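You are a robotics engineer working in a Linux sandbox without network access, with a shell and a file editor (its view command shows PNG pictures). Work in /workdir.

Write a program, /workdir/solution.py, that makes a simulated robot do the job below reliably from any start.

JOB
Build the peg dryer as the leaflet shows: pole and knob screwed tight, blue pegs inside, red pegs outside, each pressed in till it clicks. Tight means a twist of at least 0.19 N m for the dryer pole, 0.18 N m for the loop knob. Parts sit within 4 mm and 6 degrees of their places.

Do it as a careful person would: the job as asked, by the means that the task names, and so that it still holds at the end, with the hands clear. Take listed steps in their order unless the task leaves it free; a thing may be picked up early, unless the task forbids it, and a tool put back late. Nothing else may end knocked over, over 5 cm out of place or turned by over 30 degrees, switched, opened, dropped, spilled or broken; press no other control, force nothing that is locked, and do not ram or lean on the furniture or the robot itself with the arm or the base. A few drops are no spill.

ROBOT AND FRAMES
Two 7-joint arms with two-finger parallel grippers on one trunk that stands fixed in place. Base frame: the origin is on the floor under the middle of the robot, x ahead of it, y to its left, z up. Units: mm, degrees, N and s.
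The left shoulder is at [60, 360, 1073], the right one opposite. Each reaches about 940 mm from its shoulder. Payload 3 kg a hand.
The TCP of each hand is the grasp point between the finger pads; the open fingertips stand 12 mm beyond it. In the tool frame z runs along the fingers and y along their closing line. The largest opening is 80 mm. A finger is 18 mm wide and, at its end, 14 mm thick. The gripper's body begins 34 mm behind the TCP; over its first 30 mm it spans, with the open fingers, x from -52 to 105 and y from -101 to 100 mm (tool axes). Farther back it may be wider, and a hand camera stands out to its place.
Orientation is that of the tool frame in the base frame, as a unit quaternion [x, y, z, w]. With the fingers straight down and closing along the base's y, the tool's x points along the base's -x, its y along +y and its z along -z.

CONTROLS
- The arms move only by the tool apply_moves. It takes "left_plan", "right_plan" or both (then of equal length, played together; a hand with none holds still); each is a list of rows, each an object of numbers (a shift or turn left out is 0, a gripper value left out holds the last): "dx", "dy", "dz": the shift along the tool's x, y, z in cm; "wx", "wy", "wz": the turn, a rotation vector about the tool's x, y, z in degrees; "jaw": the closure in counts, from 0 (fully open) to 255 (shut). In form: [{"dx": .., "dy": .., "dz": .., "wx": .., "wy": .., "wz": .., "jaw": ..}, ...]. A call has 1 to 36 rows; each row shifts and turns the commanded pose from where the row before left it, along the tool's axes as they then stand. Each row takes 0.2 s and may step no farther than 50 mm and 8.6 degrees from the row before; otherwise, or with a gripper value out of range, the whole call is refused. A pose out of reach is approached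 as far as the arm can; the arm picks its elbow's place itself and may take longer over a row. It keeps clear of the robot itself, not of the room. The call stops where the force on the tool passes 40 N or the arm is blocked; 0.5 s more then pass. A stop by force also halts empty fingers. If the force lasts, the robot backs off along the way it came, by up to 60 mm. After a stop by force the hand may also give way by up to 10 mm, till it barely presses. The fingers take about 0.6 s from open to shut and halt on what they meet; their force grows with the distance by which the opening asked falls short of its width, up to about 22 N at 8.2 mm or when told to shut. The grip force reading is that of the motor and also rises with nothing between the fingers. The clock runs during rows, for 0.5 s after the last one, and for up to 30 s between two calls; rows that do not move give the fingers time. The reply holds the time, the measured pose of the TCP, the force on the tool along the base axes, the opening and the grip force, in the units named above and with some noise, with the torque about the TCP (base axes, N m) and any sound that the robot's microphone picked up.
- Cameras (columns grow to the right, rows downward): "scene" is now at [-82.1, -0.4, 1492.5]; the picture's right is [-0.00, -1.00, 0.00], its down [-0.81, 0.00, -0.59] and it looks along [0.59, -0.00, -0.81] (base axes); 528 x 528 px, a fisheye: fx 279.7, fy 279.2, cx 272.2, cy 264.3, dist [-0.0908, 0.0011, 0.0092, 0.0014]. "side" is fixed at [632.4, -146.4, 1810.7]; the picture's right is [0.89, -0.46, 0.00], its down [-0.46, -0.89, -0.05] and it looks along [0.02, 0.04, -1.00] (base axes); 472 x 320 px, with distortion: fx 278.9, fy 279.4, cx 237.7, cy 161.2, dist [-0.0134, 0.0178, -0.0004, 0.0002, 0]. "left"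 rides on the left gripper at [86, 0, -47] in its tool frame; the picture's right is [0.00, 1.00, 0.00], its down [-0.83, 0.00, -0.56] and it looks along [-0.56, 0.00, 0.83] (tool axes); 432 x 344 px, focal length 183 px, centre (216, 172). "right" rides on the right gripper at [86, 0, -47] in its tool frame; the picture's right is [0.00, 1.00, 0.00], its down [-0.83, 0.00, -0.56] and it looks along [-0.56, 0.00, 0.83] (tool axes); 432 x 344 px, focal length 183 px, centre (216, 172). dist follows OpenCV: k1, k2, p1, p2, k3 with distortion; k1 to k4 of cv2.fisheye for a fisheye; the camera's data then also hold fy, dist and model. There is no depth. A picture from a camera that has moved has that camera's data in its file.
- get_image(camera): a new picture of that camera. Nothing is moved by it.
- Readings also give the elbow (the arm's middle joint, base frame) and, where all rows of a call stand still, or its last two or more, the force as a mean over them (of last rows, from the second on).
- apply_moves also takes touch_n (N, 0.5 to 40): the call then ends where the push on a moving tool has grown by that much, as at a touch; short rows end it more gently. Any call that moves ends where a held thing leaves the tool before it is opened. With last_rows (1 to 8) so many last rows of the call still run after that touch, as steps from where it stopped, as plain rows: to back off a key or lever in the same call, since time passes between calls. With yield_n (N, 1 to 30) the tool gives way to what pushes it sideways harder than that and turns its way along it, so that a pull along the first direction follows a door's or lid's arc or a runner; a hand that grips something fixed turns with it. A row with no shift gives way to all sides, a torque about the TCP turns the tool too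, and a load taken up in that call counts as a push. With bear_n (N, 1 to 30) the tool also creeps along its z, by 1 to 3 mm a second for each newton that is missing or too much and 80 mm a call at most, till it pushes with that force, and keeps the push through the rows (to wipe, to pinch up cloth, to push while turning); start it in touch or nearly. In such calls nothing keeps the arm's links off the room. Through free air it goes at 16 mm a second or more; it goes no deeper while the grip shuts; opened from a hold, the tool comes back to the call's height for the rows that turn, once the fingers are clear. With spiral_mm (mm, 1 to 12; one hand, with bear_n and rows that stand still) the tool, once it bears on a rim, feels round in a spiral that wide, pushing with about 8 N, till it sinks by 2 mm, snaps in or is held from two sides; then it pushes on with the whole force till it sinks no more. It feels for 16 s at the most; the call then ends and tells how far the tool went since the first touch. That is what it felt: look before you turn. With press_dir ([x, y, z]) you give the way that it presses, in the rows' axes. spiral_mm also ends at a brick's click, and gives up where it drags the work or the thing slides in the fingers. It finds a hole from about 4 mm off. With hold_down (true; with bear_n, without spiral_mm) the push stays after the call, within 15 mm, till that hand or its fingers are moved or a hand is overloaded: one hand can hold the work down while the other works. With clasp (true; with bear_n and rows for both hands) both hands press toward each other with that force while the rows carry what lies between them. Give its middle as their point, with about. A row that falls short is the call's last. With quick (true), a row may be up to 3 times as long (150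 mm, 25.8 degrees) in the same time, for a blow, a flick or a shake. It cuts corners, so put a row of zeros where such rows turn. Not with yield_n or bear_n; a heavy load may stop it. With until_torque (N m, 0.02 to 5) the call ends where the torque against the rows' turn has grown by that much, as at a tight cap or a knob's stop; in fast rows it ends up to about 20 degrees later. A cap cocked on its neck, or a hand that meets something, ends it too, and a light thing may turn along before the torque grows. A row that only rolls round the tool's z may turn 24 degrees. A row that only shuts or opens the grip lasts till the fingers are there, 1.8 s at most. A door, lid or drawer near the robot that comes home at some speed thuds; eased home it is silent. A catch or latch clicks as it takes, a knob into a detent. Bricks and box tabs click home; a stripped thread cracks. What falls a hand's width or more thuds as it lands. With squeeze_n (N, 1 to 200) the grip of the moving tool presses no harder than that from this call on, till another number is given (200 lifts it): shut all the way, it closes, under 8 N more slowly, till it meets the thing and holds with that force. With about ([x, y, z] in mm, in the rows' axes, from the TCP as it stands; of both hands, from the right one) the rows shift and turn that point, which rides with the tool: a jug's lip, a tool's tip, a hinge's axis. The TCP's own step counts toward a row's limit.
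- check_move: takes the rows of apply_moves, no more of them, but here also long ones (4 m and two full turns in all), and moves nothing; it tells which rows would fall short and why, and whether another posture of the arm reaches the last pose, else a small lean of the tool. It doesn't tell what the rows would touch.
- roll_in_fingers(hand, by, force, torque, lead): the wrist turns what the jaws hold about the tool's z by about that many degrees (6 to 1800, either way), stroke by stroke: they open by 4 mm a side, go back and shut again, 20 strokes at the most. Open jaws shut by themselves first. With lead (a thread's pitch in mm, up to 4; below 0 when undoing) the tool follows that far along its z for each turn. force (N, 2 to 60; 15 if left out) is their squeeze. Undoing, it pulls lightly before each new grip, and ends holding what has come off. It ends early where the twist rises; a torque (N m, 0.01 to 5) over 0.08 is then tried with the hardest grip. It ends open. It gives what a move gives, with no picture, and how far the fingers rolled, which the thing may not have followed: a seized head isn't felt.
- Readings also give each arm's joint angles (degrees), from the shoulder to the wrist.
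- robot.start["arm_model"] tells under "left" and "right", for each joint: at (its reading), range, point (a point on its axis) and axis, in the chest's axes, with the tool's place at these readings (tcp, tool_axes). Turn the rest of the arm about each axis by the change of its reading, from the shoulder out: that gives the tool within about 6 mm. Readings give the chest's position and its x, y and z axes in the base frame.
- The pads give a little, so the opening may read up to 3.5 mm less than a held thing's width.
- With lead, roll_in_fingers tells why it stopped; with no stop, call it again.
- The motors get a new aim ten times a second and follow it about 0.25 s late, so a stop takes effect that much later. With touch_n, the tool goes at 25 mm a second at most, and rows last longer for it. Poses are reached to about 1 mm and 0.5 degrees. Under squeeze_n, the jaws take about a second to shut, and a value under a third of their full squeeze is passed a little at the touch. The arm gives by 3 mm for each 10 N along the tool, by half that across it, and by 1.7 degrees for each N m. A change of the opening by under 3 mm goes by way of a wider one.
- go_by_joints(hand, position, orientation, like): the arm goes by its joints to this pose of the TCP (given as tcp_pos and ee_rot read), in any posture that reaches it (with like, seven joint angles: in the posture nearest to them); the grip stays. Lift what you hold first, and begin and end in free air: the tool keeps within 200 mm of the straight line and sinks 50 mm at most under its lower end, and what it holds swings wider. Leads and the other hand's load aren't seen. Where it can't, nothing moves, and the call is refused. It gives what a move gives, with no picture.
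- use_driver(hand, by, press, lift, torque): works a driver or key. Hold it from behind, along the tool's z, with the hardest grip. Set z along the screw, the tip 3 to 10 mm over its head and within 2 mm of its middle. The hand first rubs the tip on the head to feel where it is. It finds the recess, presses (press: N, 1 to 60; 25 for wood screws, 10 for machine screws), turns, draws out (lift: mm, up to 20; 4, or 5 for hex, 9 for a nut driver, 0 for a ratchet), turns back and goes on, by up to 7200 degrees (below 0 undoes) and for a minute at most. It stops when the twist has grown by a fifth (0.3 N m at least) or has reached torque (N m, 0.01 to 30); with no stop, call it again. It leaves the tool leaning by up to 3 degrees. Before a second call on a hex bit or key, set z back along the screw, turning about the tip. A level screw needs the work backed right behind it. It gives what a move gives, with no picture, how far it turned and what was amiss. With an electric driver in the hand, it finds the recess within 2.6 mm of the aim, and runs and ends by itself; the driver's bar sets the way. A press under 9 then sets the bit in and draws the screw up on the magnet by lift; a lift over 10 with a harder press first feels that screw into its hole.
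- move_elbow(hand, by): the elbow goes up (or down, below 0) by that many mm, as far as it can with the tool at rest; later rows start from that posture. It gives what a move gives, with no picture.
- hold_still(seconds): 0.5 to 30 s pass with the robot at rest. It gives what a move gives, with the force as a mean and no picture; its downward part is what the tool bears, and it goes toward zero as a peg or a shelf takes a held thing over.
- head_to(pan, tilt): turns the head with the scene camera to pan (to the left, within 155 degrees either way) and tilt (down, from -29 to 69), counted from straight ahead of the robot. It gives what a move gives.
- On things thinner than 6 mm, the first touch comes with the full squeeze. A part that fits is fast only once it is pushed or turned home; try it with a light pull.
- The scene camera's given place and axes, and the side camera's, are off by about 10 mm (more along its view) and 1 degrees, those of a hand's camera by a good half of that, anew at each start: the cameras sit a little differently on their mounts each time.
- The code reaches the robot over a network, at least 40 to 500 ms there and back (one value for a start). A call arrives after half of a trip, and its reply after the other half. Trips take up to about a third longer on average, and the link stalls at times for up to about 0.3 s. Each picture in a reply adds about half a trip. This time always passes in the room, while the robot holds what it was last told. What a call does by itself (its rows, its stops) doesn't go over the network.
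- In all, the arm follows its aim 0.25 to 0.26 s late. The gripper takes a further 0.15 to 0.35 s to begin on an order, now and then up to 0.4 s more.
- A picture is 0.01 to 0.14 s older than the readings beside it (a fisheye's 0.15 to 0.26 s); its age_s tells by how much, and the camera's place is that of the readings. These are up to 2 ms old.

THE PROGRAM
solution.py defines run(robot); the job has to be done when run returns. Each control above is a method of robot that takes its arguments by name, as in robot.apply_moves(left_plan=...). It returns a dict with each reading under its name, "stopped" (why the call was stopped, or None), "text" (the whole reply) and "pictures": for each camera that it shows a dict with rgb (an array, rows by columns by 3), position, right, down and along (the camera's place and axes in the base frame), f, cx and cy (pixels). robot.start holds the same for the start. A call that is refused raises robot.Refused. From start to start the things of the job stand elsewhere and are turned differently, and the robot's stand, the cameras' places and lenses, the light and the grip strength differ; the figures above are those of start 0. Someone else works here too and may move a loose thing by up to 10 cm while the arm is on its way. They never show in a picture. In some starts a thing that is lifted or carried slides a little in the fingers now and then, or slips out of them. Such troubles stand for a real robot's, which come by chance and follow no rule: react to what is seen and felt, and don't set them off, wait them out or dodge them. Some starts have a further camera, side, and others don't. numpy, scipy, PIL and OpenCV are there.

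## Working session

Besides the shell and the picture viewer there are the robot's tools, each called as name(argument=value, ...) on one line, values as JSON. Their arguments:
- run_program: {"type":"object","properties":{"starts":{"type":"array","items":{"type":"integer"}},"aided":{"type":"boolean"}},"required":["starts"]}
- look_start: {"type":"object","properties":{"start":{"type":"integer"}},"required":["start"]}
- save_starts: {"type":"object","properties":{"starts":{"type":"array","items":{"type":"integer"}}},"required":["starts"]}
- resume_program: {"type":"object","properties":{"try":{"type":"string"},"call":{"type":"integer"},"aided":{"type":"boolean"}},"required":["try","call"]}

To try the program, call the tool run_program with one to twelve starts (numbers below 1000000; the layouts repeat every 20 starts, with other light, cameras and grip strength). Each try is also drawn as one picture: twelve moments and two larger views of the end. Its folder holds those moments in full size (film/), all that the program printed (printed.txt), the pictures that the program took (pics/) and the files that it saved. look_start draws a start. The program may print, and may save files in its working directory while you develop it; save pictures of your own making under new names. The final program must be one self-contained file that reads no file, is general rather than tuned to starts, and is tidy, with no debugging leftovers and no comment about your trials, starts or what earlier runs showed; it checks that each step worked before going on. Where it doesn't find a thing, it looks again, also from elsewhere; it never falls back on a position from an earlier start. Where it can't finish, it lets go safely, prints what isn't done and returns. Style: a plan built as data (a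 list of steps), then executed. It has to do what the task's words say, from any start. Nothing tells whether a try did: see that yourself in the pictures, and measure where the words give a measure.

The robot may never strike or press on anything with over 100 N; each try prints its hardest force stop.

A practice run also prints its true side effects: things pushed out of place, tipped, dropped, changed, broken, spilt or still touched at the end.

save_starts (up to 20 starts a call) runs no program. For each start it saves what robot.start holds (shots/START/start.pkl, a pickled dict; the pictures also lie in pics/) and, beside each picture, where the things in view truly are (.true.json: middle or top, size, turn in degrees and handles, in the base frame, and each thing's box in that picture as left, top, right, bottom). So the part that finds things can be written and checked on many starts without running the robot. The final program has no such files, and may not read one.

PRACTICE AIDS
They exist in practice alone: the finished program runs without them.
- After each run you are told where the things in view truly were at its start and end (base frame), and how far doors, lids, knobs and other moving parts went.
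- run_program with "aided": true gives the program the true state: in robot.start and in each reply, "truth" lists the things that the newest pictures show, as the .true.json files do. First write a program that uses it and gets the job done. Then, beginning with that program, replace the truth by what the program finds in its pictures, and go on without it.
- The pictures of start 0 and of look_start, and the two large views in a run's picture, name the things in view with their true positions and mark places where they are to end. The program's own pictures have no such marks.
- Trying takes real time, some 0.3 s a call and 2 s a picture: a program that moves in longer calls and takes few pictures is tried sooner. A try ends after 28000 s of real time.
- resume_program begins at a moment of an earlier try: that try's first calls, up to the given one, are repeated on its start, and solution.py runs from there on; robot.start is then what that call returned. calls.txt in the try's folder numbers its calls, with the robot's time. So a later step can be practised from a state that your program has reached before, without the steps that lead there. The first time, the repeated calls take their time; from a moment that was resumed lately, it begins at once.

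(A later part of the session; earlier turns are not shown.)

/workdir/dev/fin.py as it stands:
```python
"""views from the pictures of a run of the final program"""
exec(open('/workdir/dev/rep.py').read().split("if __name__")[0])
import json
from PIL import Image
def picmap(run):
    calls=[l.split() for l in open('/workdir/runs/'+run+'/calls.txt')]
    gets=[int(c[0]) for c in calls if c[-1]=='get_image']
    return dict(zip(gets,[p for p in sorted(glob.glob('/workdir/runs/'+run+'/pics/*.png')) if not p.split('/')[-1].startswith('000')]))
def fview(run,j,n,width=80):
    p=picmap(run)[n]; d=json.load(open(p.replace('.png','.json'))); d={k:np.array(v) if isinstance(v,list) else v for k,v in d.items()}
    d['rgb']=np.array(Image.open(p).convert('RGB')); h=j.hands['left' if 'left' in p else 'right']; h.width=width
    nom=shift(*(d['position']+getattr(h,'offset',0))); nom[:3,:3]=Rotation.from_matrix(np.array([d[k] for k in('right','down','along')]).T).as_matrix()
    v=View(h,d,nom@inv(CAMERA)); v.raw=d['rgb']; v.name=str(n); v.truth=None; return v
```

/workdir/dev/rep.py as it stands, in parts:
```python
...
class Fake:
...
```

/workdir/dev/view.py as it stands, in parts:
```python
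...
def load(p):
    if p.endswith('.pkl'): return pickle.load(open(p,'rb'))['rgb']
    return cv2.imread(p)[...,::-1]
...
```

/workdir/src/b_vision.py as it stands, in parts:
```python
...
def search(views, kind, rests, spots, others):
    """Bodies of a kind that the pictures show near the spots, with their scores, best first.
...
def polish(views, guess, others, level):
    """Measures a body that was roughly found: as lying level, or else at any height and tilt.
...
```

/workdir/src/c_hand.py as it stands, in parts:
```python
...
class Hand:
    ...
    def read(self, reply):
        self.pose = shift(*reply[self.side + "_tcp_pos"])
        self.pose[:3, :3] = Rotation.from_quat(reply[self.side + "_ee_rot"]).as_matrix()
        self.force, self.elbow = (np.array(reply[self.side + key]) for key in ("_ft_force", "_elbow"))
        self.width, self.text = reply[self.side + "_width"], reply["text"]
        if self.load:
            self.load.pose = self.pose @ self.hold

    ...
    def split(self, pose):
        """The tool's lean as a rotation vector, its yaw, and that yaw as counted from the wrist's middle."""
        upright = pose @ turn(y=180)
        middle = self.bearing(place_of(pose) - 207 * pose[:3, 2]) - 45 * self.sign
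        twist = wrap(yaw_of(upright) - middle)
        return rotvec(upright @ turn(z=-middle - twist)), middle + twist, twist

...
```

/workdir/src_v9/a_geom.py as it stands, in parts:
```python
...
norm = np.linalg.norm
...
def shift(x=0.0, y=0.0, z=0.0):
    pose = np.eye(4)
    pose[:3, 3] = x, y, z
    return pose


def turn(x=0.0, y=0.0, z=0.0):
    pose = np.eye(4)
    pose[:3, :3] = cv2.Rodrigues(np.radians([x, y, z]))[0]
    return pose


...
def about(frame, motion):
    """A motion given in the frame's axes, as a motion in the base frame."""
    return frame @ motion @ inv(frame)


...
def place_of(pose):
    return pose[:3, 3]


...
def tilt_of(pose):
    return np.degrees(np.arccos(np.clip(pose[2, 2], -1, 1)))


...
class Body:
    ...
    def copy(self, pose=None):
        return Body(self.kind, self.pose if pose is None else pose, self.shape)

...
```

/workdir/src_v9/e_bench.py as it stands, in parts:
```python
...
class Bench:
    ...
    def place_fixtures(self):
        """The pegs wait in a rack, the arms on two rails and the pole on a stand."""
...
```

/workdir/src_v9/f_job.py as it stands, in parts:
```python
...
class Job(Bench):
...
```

View /tmp/o.png

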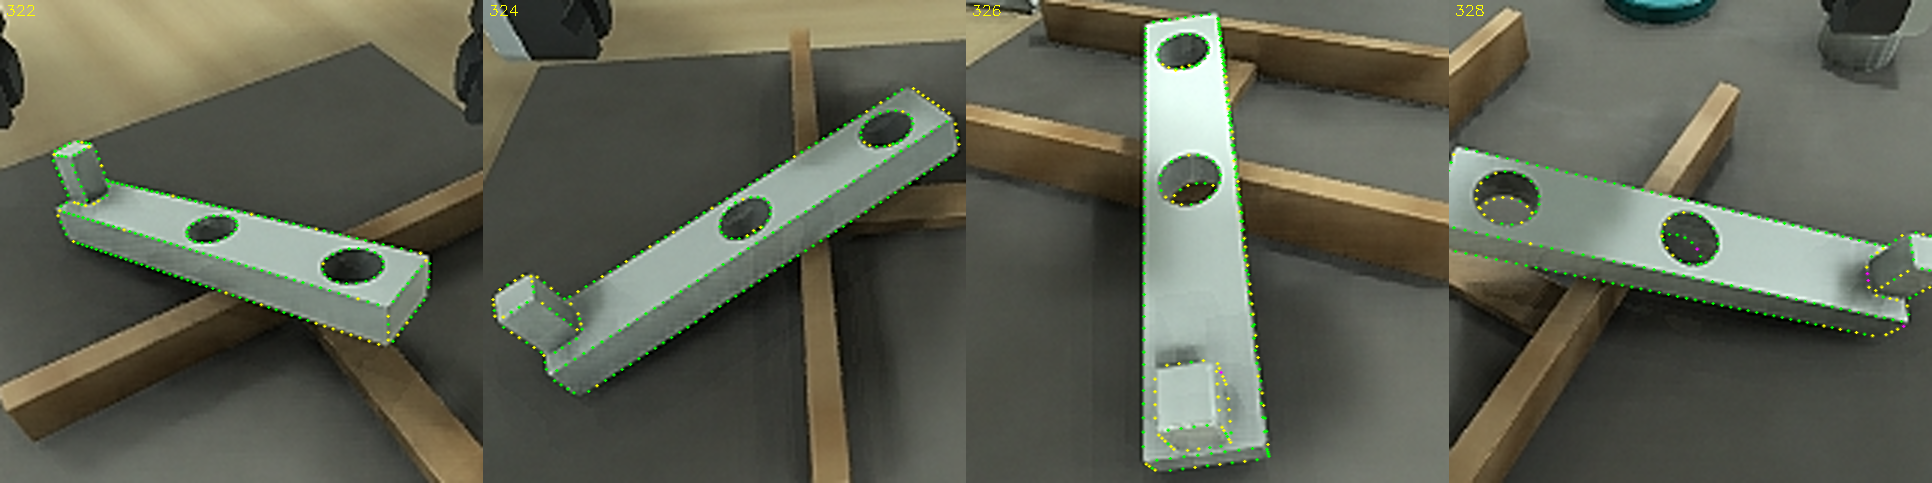

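```bash
cd /workdir; cat > /tmp/a.py <<'E'
exec(open('/workdir/dev/fin.py').read())
import re
FLIPS=[about(shift(55,0,23),turn(*a)) for a in np.vstack([np.zeros(3),180*np.eye(3)])]
def margins(vs,arm,others): return np.array([polish(vs,arm.copy(arm.pose@f),others,True)[0] for f in FLIPS])
mode=sys.argv[1]
if mode=='131':
    mount,homes,pose,table=pickle.load(open('/tmp/f131.pkl','rb')); j=Job(Fake()); j.hands['left'].mount=mount; j.table=table; j.loose=[Body(*h) for h in homes]; j.place_fixtures(); j.loose=[]
    for ns,w in (((322,324,326,328),80),((322,),80),((324,),80),((326,),80),((328,),80),((331,),38),((333,),38)):
        print(ns,margins([fview('035_start131',j,n,w) for n in ns],Body('arm',pose),j.bodies))
    sys.exit()
for f in sorted(glob.glob('runs/02[1-9]_*/printed.txt')+glob.glob('runs/031_*/printed.txt')):
    run=f.split('/')[1]; L=open(f).read().split('\n'); ns=[]; last=None
    for i,l in enumerate(L):
        m=re.match(r'  #(\d+) look',l)
        if m: ns.append(int(m.group(1))); continue
        if l.startswith('    search arm'): last=ns
        try:
            if mode=='id' and l.startswith('    identify') and ' arm ' in l:
                j,v=load(run,last[-1],'after'); vs=[load(run,n,job=j)[1] for n in last]
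                p=np.array([float(x) for x in re.search(r'arm \[(.*?)\]',l).group(1).split()]); arm=[b for b in j.loose if b.kind=='arm' and norm(b.middle-p)<3]
                if arm: q=margins(vs,arm[0],[b for b in j.bodies if b is not arm[0]]); print(run,last,'tilt %.0f'%tilt_of(arm[0].pose),q,'margin %.3f'%(q[0]-q[1:].max()),flush=True)
            if mode=='loc' and l.startswith('    locate arm'):
                j,v=load(run,ns[-1],'after'); arm=[b for b in j.loose if b.kind=='arm' and norm(b.middle-place_of(v.tool))<130]
                if arm and not j.hand.load:
                    arm=min(arm,key=lambda b:norm((b.pose@shift(18,0,23))[:2,3]-(v.tool@shift(z=60))[:2,3])); q=margins([v],arm,[b for b in j.bodies if b is not arm]); print(run,ns[-1],'tilt %.0f'%tilt_of(arm.pose),q,'margin %.3f'%(q[0]-q[1:].max()),flush=True)
        except FileNotFoundError: pass
        if l.startswith('    '): ns=[]
E
python3 /tmp/a.py 131; (python3 /tmp/a.py loc > /tmp/loc.txt 2>&1 &); timeout 500 python3 /tmp/a.py id; sleep 20; wc -l /tmp/loc.txt; awk '{print $NF, $0}' /tmp/loc.txt | sort -n | head -15
```

```text
(322, 324, 326, 328) [0.95 0.89 0.89 0.82]
(322,) [0.98 0.91 0.88 0.84]
(324,) [0.98 0.88 0.86 0.82]
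(326,) [0.97 0.95 0.96 0.84]
(328,) [0.88 0.86 0.85 0.78]
(331,) [0.98 1.   0.94 0.79]
(333,) [0.92 0.91 0.87 0.77]
021_start8 [161, 163, 165, 167] tilt 0 [0.96 0.86 0.83 0.93] margin 0.037
021_start8 [187, 189, 191, 193] tilt 179 [0.87 0.96 0.94 0.83] margin -0.093
021_start8 [226, 228, 230, 232] tilt 4 [0.94 0.85 0.83 0.9 ] margin 0.048
021_start8 [251, 253, 255, 258] tilt 4 [0.94 0.85 0.84 0.91] margin 0.027
021_start8 [284, 286, 288] tilt 180 [0.92 0.88 0.88 0.82] margin 0.046
021_start9 [182, 184] tilt 84 [0.87 0.18 0.11 0.4 ] margin 0.470
021_start9 [206, 208, 210, 212] tilt 0 [0.96 0.86 0.82 0.93] margin 0.026
021_start9 [232, 234, 236, 238] tilt 90 [0.91 0.84 0.79 0.8 ] margin 0.068
021_start9 [312, 314, 316, 318] tilt 90 [0.72 0.66 0.63 0.66] margin 0.059
022_start10 [171, 173, 175, 177] tilt 0 [0.97 0.86 0.84 0.94] margin 0.033
022_start11 [176, 178, 180, 182] tilt 0 [0.96 0.86 0.83 0.93] margin 0.032
024_start16 [142, 144] tilt 90 [0.88 0.77 0.76 0.77] margin 0.104
024_start16 [177, 180, 182, 184] tilt 0 [0.95 0.85 0.82 0.92] margin 0.033
024_start16 [204, 206, 208, 210] tilt 180 [0.89 0.83 0.82 0.76] margin 0.062
024_start16 [223, 225, 227, 229] tilt 90 [0.73 0.67 0.64 0.64] margin 0.052
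024_start16 [241, 243, 245, 247] tilt 0 [0.95 0.86 0.82 0.92] margin 0.028
024_start17 [141, 143, 145] tilt 8 [0.93 0.84 0.81 0.88] margin 0.055
024_start17 [178, 180, 182, 184] tilt 4 [0.91 0.83 0.78 0.88] margin 0.029
024_start17 [205, 207, 209, 211] tilt 0 [0.94 0.84 0.81 0.92] margin 0.028
024_start17 [232, 234, 236, 238] tilt 0 [0.96 0.87 0.84 0.93] margin 0.030
024_start18 [218, 220, 222, 225] tilt 15 [0.95 0.87 0.82 0.89] margin 0.066
024_start18 [257, 259, 261, 263] tilt 0 [0.92 0.84 0.8  0.9 ] margin 0.027
024_start18 [286, 288] tilt 86 [0.72 0.32 0.79 0.26] margin -0.073
024_start18 [321, 323, 325] tilt 14 [0.7  0.55 0.55 0.64] margin 0.055
024_start18 [348, 350] tilt 161 [0.69 0.65 0.68 0.56] margin 0.014
024_start18 [389, 391, 393] tilt 180 [0.59 0.56 0.62 0.55] margin -0.024
024_start18 [420, 422, 424] tilt 180 [0.61 0.59 0.39 0.58] margin 0.017
024_start18 [450, 452, 454, 456] tilt 90 [0.42 0.44 0.34 0.39] margin -0.014
024_start19 [142, 144, 146] tilt 9 [0.95 0.87 0.82 0.91] margin 0.039
024_start19 [176, 178, 180, 182] tilt 0 [0.96 0.85 0.82 0.92] margin 0.038
024_start19 [204, 206, 208, 210] tilt 0 [0.96 0.85 0.82 0.93] margin 0.032
024_start19 [232, 234, 236, 238] tilt 0 [0.96 0.86 0.83 0.93] margin 0.028
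024_start19 [259, 261, 263, 265] tilt 0 [0.96 0.86 0.82 0.93] margin 0.032
025_start20 [164, 166, 168, 170] tilt 0 [0.96 0.85 0.83 0.93] margin 0.031
025_start21 [189, 191, 193, 195] tilt 0 [0.94 0.85 0.82 0.92] margin 0.025
025_start22 [163, 165, 167, 169] tilt 0 [0.95 0.85 0.83 0.92] margin 0.028
025_start23 [163, 165, 167, 169] tilt 4 [0.92 0.83 0.81 0.87] margin 0.049
025_start24 [140, 142, 144, 146] tilt 0 [0.97 0.86 0.82 0.93] margin 0.034
025_start24 [191, 193, 195, 197] tilt 0 [0.96 0.85 0.83 0.93] margin 0.033
025_start25 [164, 166, 168, 170] tilt 0 [0.96 0.85 0.82 0.93] margin 0.037
025_start26 [166, 168, 170, 172] tilt 0 [0.95 0.85 0.82 0.92] margin 0.034
025_start27 [165, 167, 169, 171] tilt 0 [0.96 0.86 0.84 0.94] margin 0.026
026_start28 [177, 179, 181, 183] tilt 15 [0.94 0.83 0.81 0.88] margin 0.068
026_start28 [216, 218, 220, 222] tilt 0 [0.95 0.86 0.82 0.92] margin 0.034
026_start29 [216, 218, 220, 222] tilt 2 [0.87 0.78 0.75 0.79] margin 0.079
026_start29 [245, 247, 249, 251] tilt 0 [0.96 0.86 0.84 0.93] margin 0.025
026_start30 [162, 164, 166] tilt 22 [0.97 0.88 0.86 0.91] margin 0.063
026_start30 [191, 193, 195, 197] tilt 26 [0.89 0.8  0.77 0.85] margin 0.042
026_start31 [160, 162, 164, 166] tilt 0 [0.94 0.84 0.83 0.88] margin 0.055
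026_start31 [188, 190, 192, 194] tilt 0 [0.94 0.85 0.82 0.92] margin 0.028
029_start107 [179, 181, 183, 185] tilt 0 [0.95 0.85 0.82 0.92] margin 0.036
031_start114 [163, 165, 167, 169] tilt 0 [0.96 0.86 0.83 0.93] margin 0.028
143 /tmp/loc.txt
-0.559 021_start8 217 tilt 179 [0.44 1.   0.96 0.43] margin -0.559
-0.109 021_start9 197 tilt 84 [0.06 0.17 0.08 0.09] margin -0.109
-0.081 025_start23 154 tilt 0 [0.86 0.89 0.8  0.94] margin -0.081
-0.077 024_start18 428 tilt 180 [0.48 0.55 0.55 0.52] margin -0.077
-0.046 024_start18 395 tilt 180 [0.49 0.54 0.51 0.48] margin -0.046
-0.034 024_start18 426 tilt 180 [0.49 0.52 0.5  0.48] margin -0.034
-0.010 024_start18 227 tilt 15 [0.89 0.89 0.79 0.9 ] margin -0.010
-0.004 024_start18 329 tilt 14 [0.69 0.69 0.63 0.67] margin -0.004
0.006 024_start16 213 tilt 180 [0.93 0.93 0.88 0.76] margin 0.006
0.009 024_start18 327 tilt 14 [0.72 0.69 0.64 0.71] margin 0.009
0.010 021_start8 311 tilt 180 [0.98 0.97 0.93 0.79] margin 0.010
0.012 021_start8 341 tilt 180 [0.98 0.97 0.93 0.79] margin 0.012
0.013 024_start16 231 tilt 90 [0.47 0.42 0.4  0.45] margin 0.013
0.014 021_start8 321 tilt 180 [0.98 0.97 0.93 0.8 ] margin 0.014
0.014 021_start8 331 tilt 180 [0.99 0.97 0.93 0.79] margin 0.014
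```

```bash
cd /workdir; ls; wc -l src/*; diff -r src src_v9 | head -80; cat src/e_bench.py
```

```text
dev
pics
runs
shots
solution.py
src
src_v1
src_v2
src_v3
src_v4
src_v5
src_v6
src_v7
src_v8
src_v9
start0
   320 src/a_geom.py
   320 src/b_vision.py
   325 src/c_hand.py
   144 src/d_parts.py
   391 src/e_bench.py
   523 src/f_job.py
  2023 total
diff -r src/b_vision.py src_v9/b_vision.py
13,14c13,14
<     def __init__(self, hand, picture, tool):
<         self.hand, self.tool, self.nominal = hand, tool, tool @ CAMERA
---
>     def __init__(self, hand, picture, nominal):
>         self.hand, self.nominal, self.tool = hand, nominal, nominal @ inv(CAMERA)
diff -r src/c_hand.py src_v9/c_hand.py
22a23
>         self.offset = place_of(self.pose @ CAMERA) - robot.start["pictures"][side]["position"]
33a35,36
>         self.offset += 0.15 * np.clip(place_of(self.pose @ CAMERA) - picture["position"] - self.offset, -0.5, 0.5)
>         nominal = shift(*(picture["position"] + self.offset))
35,37c38,39
<         tool = self.pose.copy()
<         tool[:3, :3] = Rotation.from_matrix(axes @ CAMERA[:3, :3].T).as_matrix()
<         return View(self, picture, tool)
---
>         nominal[:3, :3] = Rotation.from_matrix(axes).as_matrix()
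>         return View(self, picture, nominal)
# ----------------------------------------------------------------------------------------
# What is on the table

TABLE_HEIGHT = 750
BOARD = 9
RACK_HEIGHT = 62
WORK_SPOT = np.array([660, -30])

# Wide views, in sets, for the left hand and mirrored for the right: x, y, height above the table, yaw.
OVERVIEWS = [[(540, 170, 280, 0), (540, 340, 280, 0)], [(620, 90, 260, 25), (620, 400, 260, -25)],
             [(600, -20, 290, 0), (680, 250, 280, 0)]]

# Views of one point: the wrist's turn, the hand's pitch, the camera's distance and its shift sideways.
FOR_THE_CAMERA = [(-125, 0, 160, 0), (-45, 25, 180, 50), (-45, -22, 180, -50), (40, 15, 150, 0), (40, 0, 230, 70),
                  (130, 0, 160, 0)]
ALL_ROUND = [(-90, 0, 190, 0), (0, 10, 190, 0), (100, 0, 190, 0)]
CLOSE_UP = [(-110, 0, 160, 0), (-45, 5, 160, 0), (20, 15, 160, 0), (100, 0, 160, 0)]


def viewpoint(target, yaw, pitch, distance):
    """The tool pose from which the camera looks straight at the target."""
    return shift(*target) @ down(yaw, pitch) @ shift(*-place_of(CAMERA @ shift(z=distance)))


class Bench:
    """The hands, what is known of the table, and the looking that keeps it up to date.  hand is the one at work
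    and user the one that the step is meant for.  The parts are loose, in a hand or built; fast names those that
    are screwed tight or have clicked.  Homes are the places where the parts were laid out, and fixtures the
    holders there.  Snags are the tool poses on the way to which the fingers met something unknown, and mishap
    is the point of the table over which the last trouble came."""

    def __init__(self, robot):
        self.hands = {side: Hand(robot, side) for side in ("left", "right")}
        self.hand = self.user = None
        self.table, self.tables, self.spot = TABLE_HEIGHT, {}, WORK_SPOT
        self.loose, self.fixtures, self.homes, self.built, self.fast = [], [], [], {}, set()
        self.snags, self.mishap = [], None

    @property
    def bodies(self):
        return self.loose + self.fixtures + list(self.built.values())

    def both_hands(self):
        return sorted(self.hands.values(), key=lambda hand: hand is not self.user)

    def missing(self, kind):
        return KINDS[kind].count - sum(body.kind == kind for body in self.bodies)

    def vacant_homes(self, kind, without=None):
        return [home for home in self.homes if KINDS[home.kind] is KINDS[kind] and all(
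            part is without or norm(part.middle - home.middle) > 20 for part in self.loose)]

    def seat_pose(self, seat):
        """Where the part is to end, upright.  The hub is turned so that the arms will suit the right hand."""
        if not seat.onto:
            return shift(*self.spot, self.table)
        mouth = self.built[seat.onto].pose @ seat.mouth
        yaw = self.hands["right"].bearing(place_of(mouth)) - 56 if seat.kind == "hub" else yaw_of(mouth)
        return shift(*place_of(mouth)) @ turn(z=yaw) @ shift(z=-seat.depth)

    # Getting about

    def clutter(self, hand=None, without=None):
        table = min(self.table, without.points[:, 2].min()) if without else self.table
        return Clutter(hand or self.hand, [body for body in self.bodies if body is not without], table)

    def travel(self, goal, width=None):
        hand = self.hand
        hand.raise_elbow()
        route, brisk = Route(self.clutter(), goal, max(hand.width, width or 0)), 30 if hand.load else 45
        for finder, margin, pace in ((route.plain, 15, brisk), (route.plain, 6, 20), (route.winding, 7, 12)):
            way = finder(margin)
            if way:
                hand.path().to(*way, pace=pace, width=width).rest(2).run()
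                return
        raise Trouble("there is no clear way")

    def parking(self, hand):
        return shift(*PARKING * [1, hand.sign], self.table + 300) @ down(0)

    def clear_the_view(self):
        for hand in self.hands.values():
            goal = self.parking(hand)
            hand.path().up(max(0, goal[2, 3] - hand.aim[2, 3]), 40).to(goal, width=80).run()

    def park(self):
        self.travel(self.parking(self.hand))

    def take_over(self, hand):
        """Parks the other hand.  Each arm has its own idea of the table's height."""
        if self.hand is not hand:
            if self.hand:
                self.park()
            self.hand = hand
            self.raise_table(self.tables.get(hand.side, self.table) - self.table, self.bodies + self.homes)

    def raise_table(self, rise, bodies):
        self.table += rise
        for body in bodies:
            body.pose = shift(z=rise) @ body.pose

    def photograph(self, stations):
        """Pictures from the stations.  Each is a list of poses, of which the first free one is taken, if any."""
        hand, clutter, views = self.hand, self.clutter(), []
        for poses in stations:
            for pose in poses:
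                if hand.slack(pose) > 3 and clutter.gap(pose, 80) > 20:
                    self.travel(pose, None if hand.load else 80)
                    views.append(hand.look())
                    break
        return views

    def look_round(self, target, stations):
        bearing, sign = self.hand.bearing(target), self.hand.sign
        return self.photograph(
            [[viewpoint(target, bearing - sign * (45 + twist), pitch, distance + more) @ shift(y=aside)
              for more in range(0, 160, 30)] for twist, pitch, distance, aside in stations])

    def outlooks(self):
        """Yields one set of pictures of the table after another, each from other places."""
        sign = self.hand.sign
        for stations in OVERVIEWS:
            yield self.photograph([[shift(x, y * sign, self.table + height + more) @ down(yaw * sign, 8)
                                    for more in (0, 50)] for x, y, height, yaw in stations])
            if stations is OVERVIEWS[0] and "foot" in self.built:
                yield self.look_round(self.built["foot"].middle, ALL_ROUND)

    # Finding the parts

    def spots(self, level, near=None, reach=150):
        spots = [np.array([x, y, level]) for x in range(540, 961, TILE) for y in range(-600, 601, TILE)]
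        return [spot for spot in spots if norm((spot - self.hand.shoulder)[:2]) < 900
                and (near is None or norm((spot - near)[:2]) < reach)]

    def find(self, views, kind):
        """Adds the parts of a kind that wait upright and apart, in holders or on the table, to the known ones."""
        rests, others = [(grounded(kind, UPRIGHT), min(SHAPES[kind].period, 180))], self.bodies
        if "peg" in kind:
            others.append(Body("rack", shift(750, 0, self.table), Shape([box(500, 1300, (0, RACK_HEIGHT))])))
        for score, body in search(views, kind, rests, self.spots(self.table + KINDS[kind].stand), others):
            if self.missing(kind) and score > 0.6 and body.clearance(self.loose) > 6:
                if kind == "arm":
                    self.tell_ends(views, body)
                self.loose.append(body)

    def tell_ends(self, views, arm):
        """An arm's outline is nearly the same either way round; its holes tell which way it lies."""
        rivals = [arm.copy(), arm.copy(about(shift(*arm.middle), turn(z=180)) @ arm.pose)]
        rows = grid(steps(3, 1), steps(3, 1), wz=steps(2, 1))
        scores = [sum(Freedom([rival.copy()], shift(*arm.middle), [10] * 6).scan([view], self.bodies, rows, 1, False)
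                      for view in views) for rival in rivals]
        arm.pose = rivals[int(np.argmax(scores))].pose

    def survey(self, kinds, marks):
        """Finds this hand's parts, then adjusts its camera on them, looking mainly at the marks."""
        self.loose = [part for part in self.loose if part.kind not in kinds]
        for views in self.outlooks():
            for kind in filter(self.missing, kinds):
                self.find(views, kind)
            if not any(map(self.missing, kinds)):
                break
        parts = [part for part in self.loose if part.kind in kinds]
        if sum(map(self.missing, kinds)) > 2 or all(map(self.missing, marks)):
            raise Trouble("too few of the parts are to be seen")
        self.place_fixtures()
        target = np.mean([part.middle + [0, 0, part.shape.height / 2] for part in parts if part.kind in marks], 0)
        rise, doubtful = fit_mount(views + self.look_round(target, FOR_THE_CAMERA), parts, self.bodies)
        self.raise_table(rise, [body for body in self.bodies if body not in parts])
        self.tables[self.hand.side] = self.table
        self.loose = [part for part in self.loose if part not in doubtful]
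        self.place_fixtures()

    def place_fixtures(self):
        """The pegs wait in a rack, the arms on two rails and the pole on a stand."""
        self.homes, self.fixtures = [part.copy() for part in self.loose], []
        heads, arms, poles = ([part for part in self.loose if word in part.kind] for word in ("peg", "arm", "pole"))
        if heads:
            centre, (length, width), yaw = cv2.minAreaRect(np.float32([part.middle[:2] for part in heads]))
            rack = Shape([box(length + 44, width + 44, (0, RACK_HEIGHT))])
            self.fixtures.append(Body("rack", shift(*centre, self.table) @ turn(z=yaw), rack))
        if arms:
            rows = [(arm, moved(inv(arm.pose), np.array([place_of(other.pose) for other in arms]))) for arm in arms]
            abreast = [(arm, row[np.abs(row[:, 0]) < 8, 1]) for arm, row in rows]
            first, across = max(abreast, key=lambda row: len(row[1]))
            rails = [Block((x - 4, x + 4), (across.min() - 18, across.max() + 18), (0, 19.5)) for x in (15, 105)]
            rails.append(Block((19, 101), (across.mean() - 7, across.mean() + 7), (0, 4)))
            frame = shift(*place_of(first.pose)[:2], self.table) @ turn(z=yaw_of(first.pose))
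            self.fixtures.append(Body("rails", frame, Shape(rails)))
        for pole in poles:
            stand = Shape([box(52, 52, (0, 7.5)), Rod(5, (8, 24))])
            self.fixtures.append(Body("stand", shift(*pole.middle[:2], self.table), stand))

    def guesses(self, views, kind, near=None, reach=75):
        """Where the pictures may show a stray part, lying in any way on the table or on top of something,
        or back in a home or a seat.  Returns scores and bodies, best first."""
        others, period = self.bodies, SHAPES[kind].period
        rests = [(grounded(kind, rest.turned), period if tilt_of(rest.turned) % 180 < 1 else 360)
                 for rest in KINDS[kind].rests]
        spots = self.spots(self.table, near, reach)
        ledges = [body.points for body in others if body.kind in ("rack", "rails", "foot", "hub", "arm")]
        tops = [{round(np.median(points[points[:, 2] > points[:, 2].mean(), 2]) - self.table, -1) for points in ledges
                 if norm((points - spot)[:, :2], axis=1).min() < 45} for spot in spots]
        spots += [spot + [0, 0, top] for spot, levels in zip(spots, tops) for top in levels]
        found = search(views, kind, rests, spots, others)
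        seats = [seat for seat in SEATS.values()
                 if seat.kind == kind and seat.onto in self.built and seat.name not in self.built]
        rows = grid(steps(3, 1.5), steps(3, 1.5), np.arange(0, 13, 1.5), wz=steps(90 * (90 <= period <= 180), 10))
        for pose in [home.pose for home in self.vacant_homes(kind)] + [self.seat_pose(seat) for seat in seats]:
            body = Body(kind, pose)
            showing, share = best_views(views, body, others)
            if share > 0.2 and (near is None or norm(body.middle - near) < reach):
                found.append((Freedom([body], pose, [20, 20, 20, 1, 1, 200]).scan(showing, others, rows, 1.5), body))
        return sorted(found, key=lambda item: -item[0])

    def identify(self, views, kind, near):
        """Measures a stray part in close pictures.  Returns how well they bear it out, and the part, if they do."""
        others, results = self.bodies, [(0.6, None)]
        for _, guess in self.guesses(views, kind, near)[:8]:
            for level in (True, False):
                quality, body = polish(views, guess, others, level)
                sunk = self.table - body.points[:, 2].min()
                if sunk < BOARD + 2 and not overlaps(body, [other for other in others if other.kind == kind]):
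                    results.append((quality + 0.04 * level, body))
        return max(results, key=lambda result: result[0])

    def inspect(self, kind, point):
        views = self.look_round(point, CLOSE_UP)
        return self.identify(views, kind, point) if views else (0, None)

    def leads(self, kind):
        """Yields the points where a stray part may be: that of the last mishap, then those that wide pictures
        suggest, if need be the other hand's too."""
        if self.mishap is not None:
            yield self.mishap
        for hand in self.both_hands():
            self.take_over(hand)
            for views in filter(None, self.outlooks()):
                points = []
                for score, guess in self.guesses(views, kind):
                    if score > 0.45 and all(norm(guess.middle - point) > 45 for point in points):
                        points.append(guess.middle)
                yield from points[:3]

    def take_stock(self, kind):
        """Looks for the parts of a kind that are unaccounted for.  The edges of known parts may feign one
        next to them, so a faint find there counts only if nothing better turns up."""
        faint = [(0, None)]
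        for point in self.leads(kind):
            quality, part = self.inspect(kind, point)
            alike = [body for body in self.bodies if body.shape.colour == SHAPES[kind].colour]
            if part and quality < 0.82 and part.clearance(alike) < 10:
                faint.append((quality, part))
            elif part:
                self.loose.append(part)
            if not self.missing(kind):
                return
        _, part = max(faint, key=lambda find: find[0])
        if part and not overlaps(part, self.loose):
            self.loose.append(part)

    def find_the_rest(self):
        for kind in filter(self.missing, KINDS):
            self.take_stock(kind)

    def locate(self, part, view, reach):
        """Measures a loose part anew and returns how far it is from where it was thought to be."""
        others, home, results = self.bodies, part.pose, []
        turning = part.shape.period > 0 or tilt_of(home) > 10
        for span, bonus in ((0, 0.05), (reach, 0)):
            part.pose = home
            freedom = Freedom([part], shift(*part.middle), [5, 5, 0.2, 0, 0, 5 * turning])
            freedom.scan([view], others, grid(steps(span, 1.5), steps(span, 1.5), wz=steps(span * turning, 1.5)), 1.5)
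            support = fit([view], [part], [freedom], others)[part]
            plain, coloured = (freedom.scan([view], others, grid(), 1.5, by_colour) for by_colour in (False, True))
            results.append((support + max(plain - 0.15, coloured) + bonus, part.pose))
        quality, part.pose = max(results, key=lambda result: result[0])
        if quality < 1:
            self.loose.remove(part)
            raise Trouble("the %s is no longer where it was" % part.kind)
        return norm(place_of(part.pose) - place_of(home))

    # Watching the dryer and the part in the fingers

    def track_dryer(self, views, rise=0.05):
        """Measures all that is built so far.  Hub and arms have play until the knob is tight.
        Foot, dish and arms start from their seats each time, so that errors don't add up while they are hidden."""
        built, others = self.built, self.bodies
        everything, axis = list(built.values()), built.get("pole", built["foot"]).middle
        base, bottom = built.get("dish", built["foot"]), [b for b in everything if b.kind in ("foot", "dish")]
        for body in bottom:
            body.pose = shift(*(axis - body.middle)[:2]) @ body.pose
        whole = Freedom(everything, built["foot"].pose, [1.5, 1.5, rise, 0, 0, 0])
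        showing, share = best_views(views, base, others)
        if share > 0.15 and whole.scan(showing, others, grid(steps(9, 1.5), steps(9, 1.5)), 1.5, judges=[base]) < 0.35:
            self.refind_dryer(views, base)
        freedoms, give = [whole], 0.15 if "knob" in self.fast else 1
        freedoms += [Freedom([body], body.pose, [0.5, 0.5, 0.2, 0, 0, 0]) for body in bottom]
        if "hub" in built:
            crown = [body for body in everything if body.kind not in ("foot", "dish", "pole")]
            judges = [body for body in crown if body.kind in ("hub", "arm")]
            cross = Freedom(crown, shift(*built["hub"].middle), [0.3, 0.3, 0.1, 2 * give, 2 * give, 6])
            cross.scan(views, others, grid(wz=steps(45, 0.75)), 1.5, judges=judges)
            freedoms.append(cross)
        freedoms += [self.track_arm(name, views, give) for name in ARMS if name in built]
        freedoms += [Freedom([b], b.pose, [0.3, 0.3, 0.5, 0.5, 0.5, 0]) for b in everything if b.kind == "disc"]
        fit(views, [b for b in everything if b.kind != "knob" and "peg" not in b.kind], freedoms, others)
        self.table += whole.used[2]

    def track_arm(self, name, views, give):
        """Finds roughly how an arm hangs in its socket, and returns the freedom that is left to it and its pegs."""
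        arm, socket = self.built[name], self.built["hub"].pose @ SEATS[name].mouth
        riders = [arm] + [peg for other, peg in self.built.items() if SEATS[other].onto == name]
        back = socket @ shift(z=-SEATS[name].depth) @ inv(arm.pose)
        for body in riders:
            body.pose = back @ body.pose
        freedom = Freedom(riders, socket, [0.3, 0.3, 0.2, 1.5 * give, 3 * give, 1.5])
        freedom.scan(views, self.bodies, grid(wy=steps(8 * give, 1), wz=steps(3, 1)), 1, False, [arm])
        return freedom

    def refind_dryer(self, views, base):
        spots = self.spots(base.pose[2, 3], base.middle)
        found = search(views, base.kind, [(UPRIGHT, 0)], spots, self.loose + self.fixtures)
        if not found or found[0][0] < 0.4:
            raise Trouble("the dryer is not to be seen")
        self.shift_dryer(found[0][1].middle - base.middle)
        raise Trouble("the dryer has moved")

    def on_foot(self, body):
        return "foot" in self.built and norm((body.middle - self.built["foot"].middle)[:2]) < 70

    def shift_dryer(self, way):
        for body in [*filter(self.on_foot, self.loose), *self.built.values()]:
            body.pose = shift(*way[:2]) @ body.pose

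    def study(self):
        """Measures the dryer from several sides, with the hand that is to work on it."""
        top = max(body.points[:, 2].max() for body in self.built.values())
        views = self.look_round([*self.built["foot"].middle[:2], max(top - 50, self.table + 20)], ALL_ROUND)
        if not views:
            raise Trouble("the dryer can't be looked at")
        for _ in range(2):
            self.track_dryer(views, rise=1 if len(views) > 1 else 0.05)

    def height_in(self, seat, views):
        """How far above its seat the pictures show a built part; infinite if they don't show it."""
        part = self.built[seat.name]
        others, results = [other for other in self.bodies if other is not part], []
        seated = shift(z=self.seat_pose(seat)[2, 3] - part.pose[2, 3]) @ part.pose
        views, rows = best_views(views, part.copy(seated), others)[0], grid(z=np.arange(-2, 14, 0.5))
        for angle in range(0, 180, 10) if seat.kind == "knob" else [0]:
            freedom = Freedom([part.copy(seated @ turn(z=angle))], seated, [1, 1, 5, 1, 1, 1])
            results.append((freedom.scan(views, others, rows, 0.8, False), freedom.used[2], angle))
        score, height, angle = max(results)
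        part.pose = part.pose @ turn(z=angle)
        return height if score > 0.45 else np.inf

    def measure_height(self, seat, play):
        """How far above its seat a built part is.  Unless it shows within the play, it is looked at from all sides."""
        for stations in (None, ALL_ROUND):
            views = self.look_round(self.built[seat.name].middle, stations) if stations else [self.hand.look()]
            if views:
                self.track_dryer(views)
                height = 0 if seat.name in self.fast else self.height_in(seat, views)
                if height < play:
                    break
        return height

    def check_load(self, view):
        """Measures the part in the fingers, which may have slid in them.  Returns whether it shows well."""
        hand, part, others, results = self.hand, view.load, self.bodies, []
        if not hand.holds(hand.grasp.width):
            if hand.width <= SHUT:
                hand.load = None
                raise Trouble("the %s is no longer in the fingers" % part.kind)
            return False
        cases = [(False, [0.4, 0.3, 0.4, 0.5, 0.7, 0.5], grid()),
                 (True, [1.5, 0.4, 4, 1, 4, 1], grid(x=steps(10, 1), z=steps(12, 1), wy=steps(15, 1.5)))]
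        for slid, spread, rows in cases:
            part.pose = view.tool @ hand.gripped
            freedom = Freedom([part], view.tool, spread)
            freedom.scan([view], others, rows, 0.8, False)
            support = fit([view], [part], [freedom], others)[part]
            score = freedom.scan([view], others, grid(), 0.8, False)
            results.append((support + score - 0.1 * slid, support, slid, inv(view.tool) @ part.pose))
        _, support, slid, hold = max(results, key=lambda result: result[0])
        if support > 0.35:
            hand.hold, hand.gripped = hold, hold if slid else hand.gripped
        part.pose = view.tool @ hand.hold
        return support > 0.35
```

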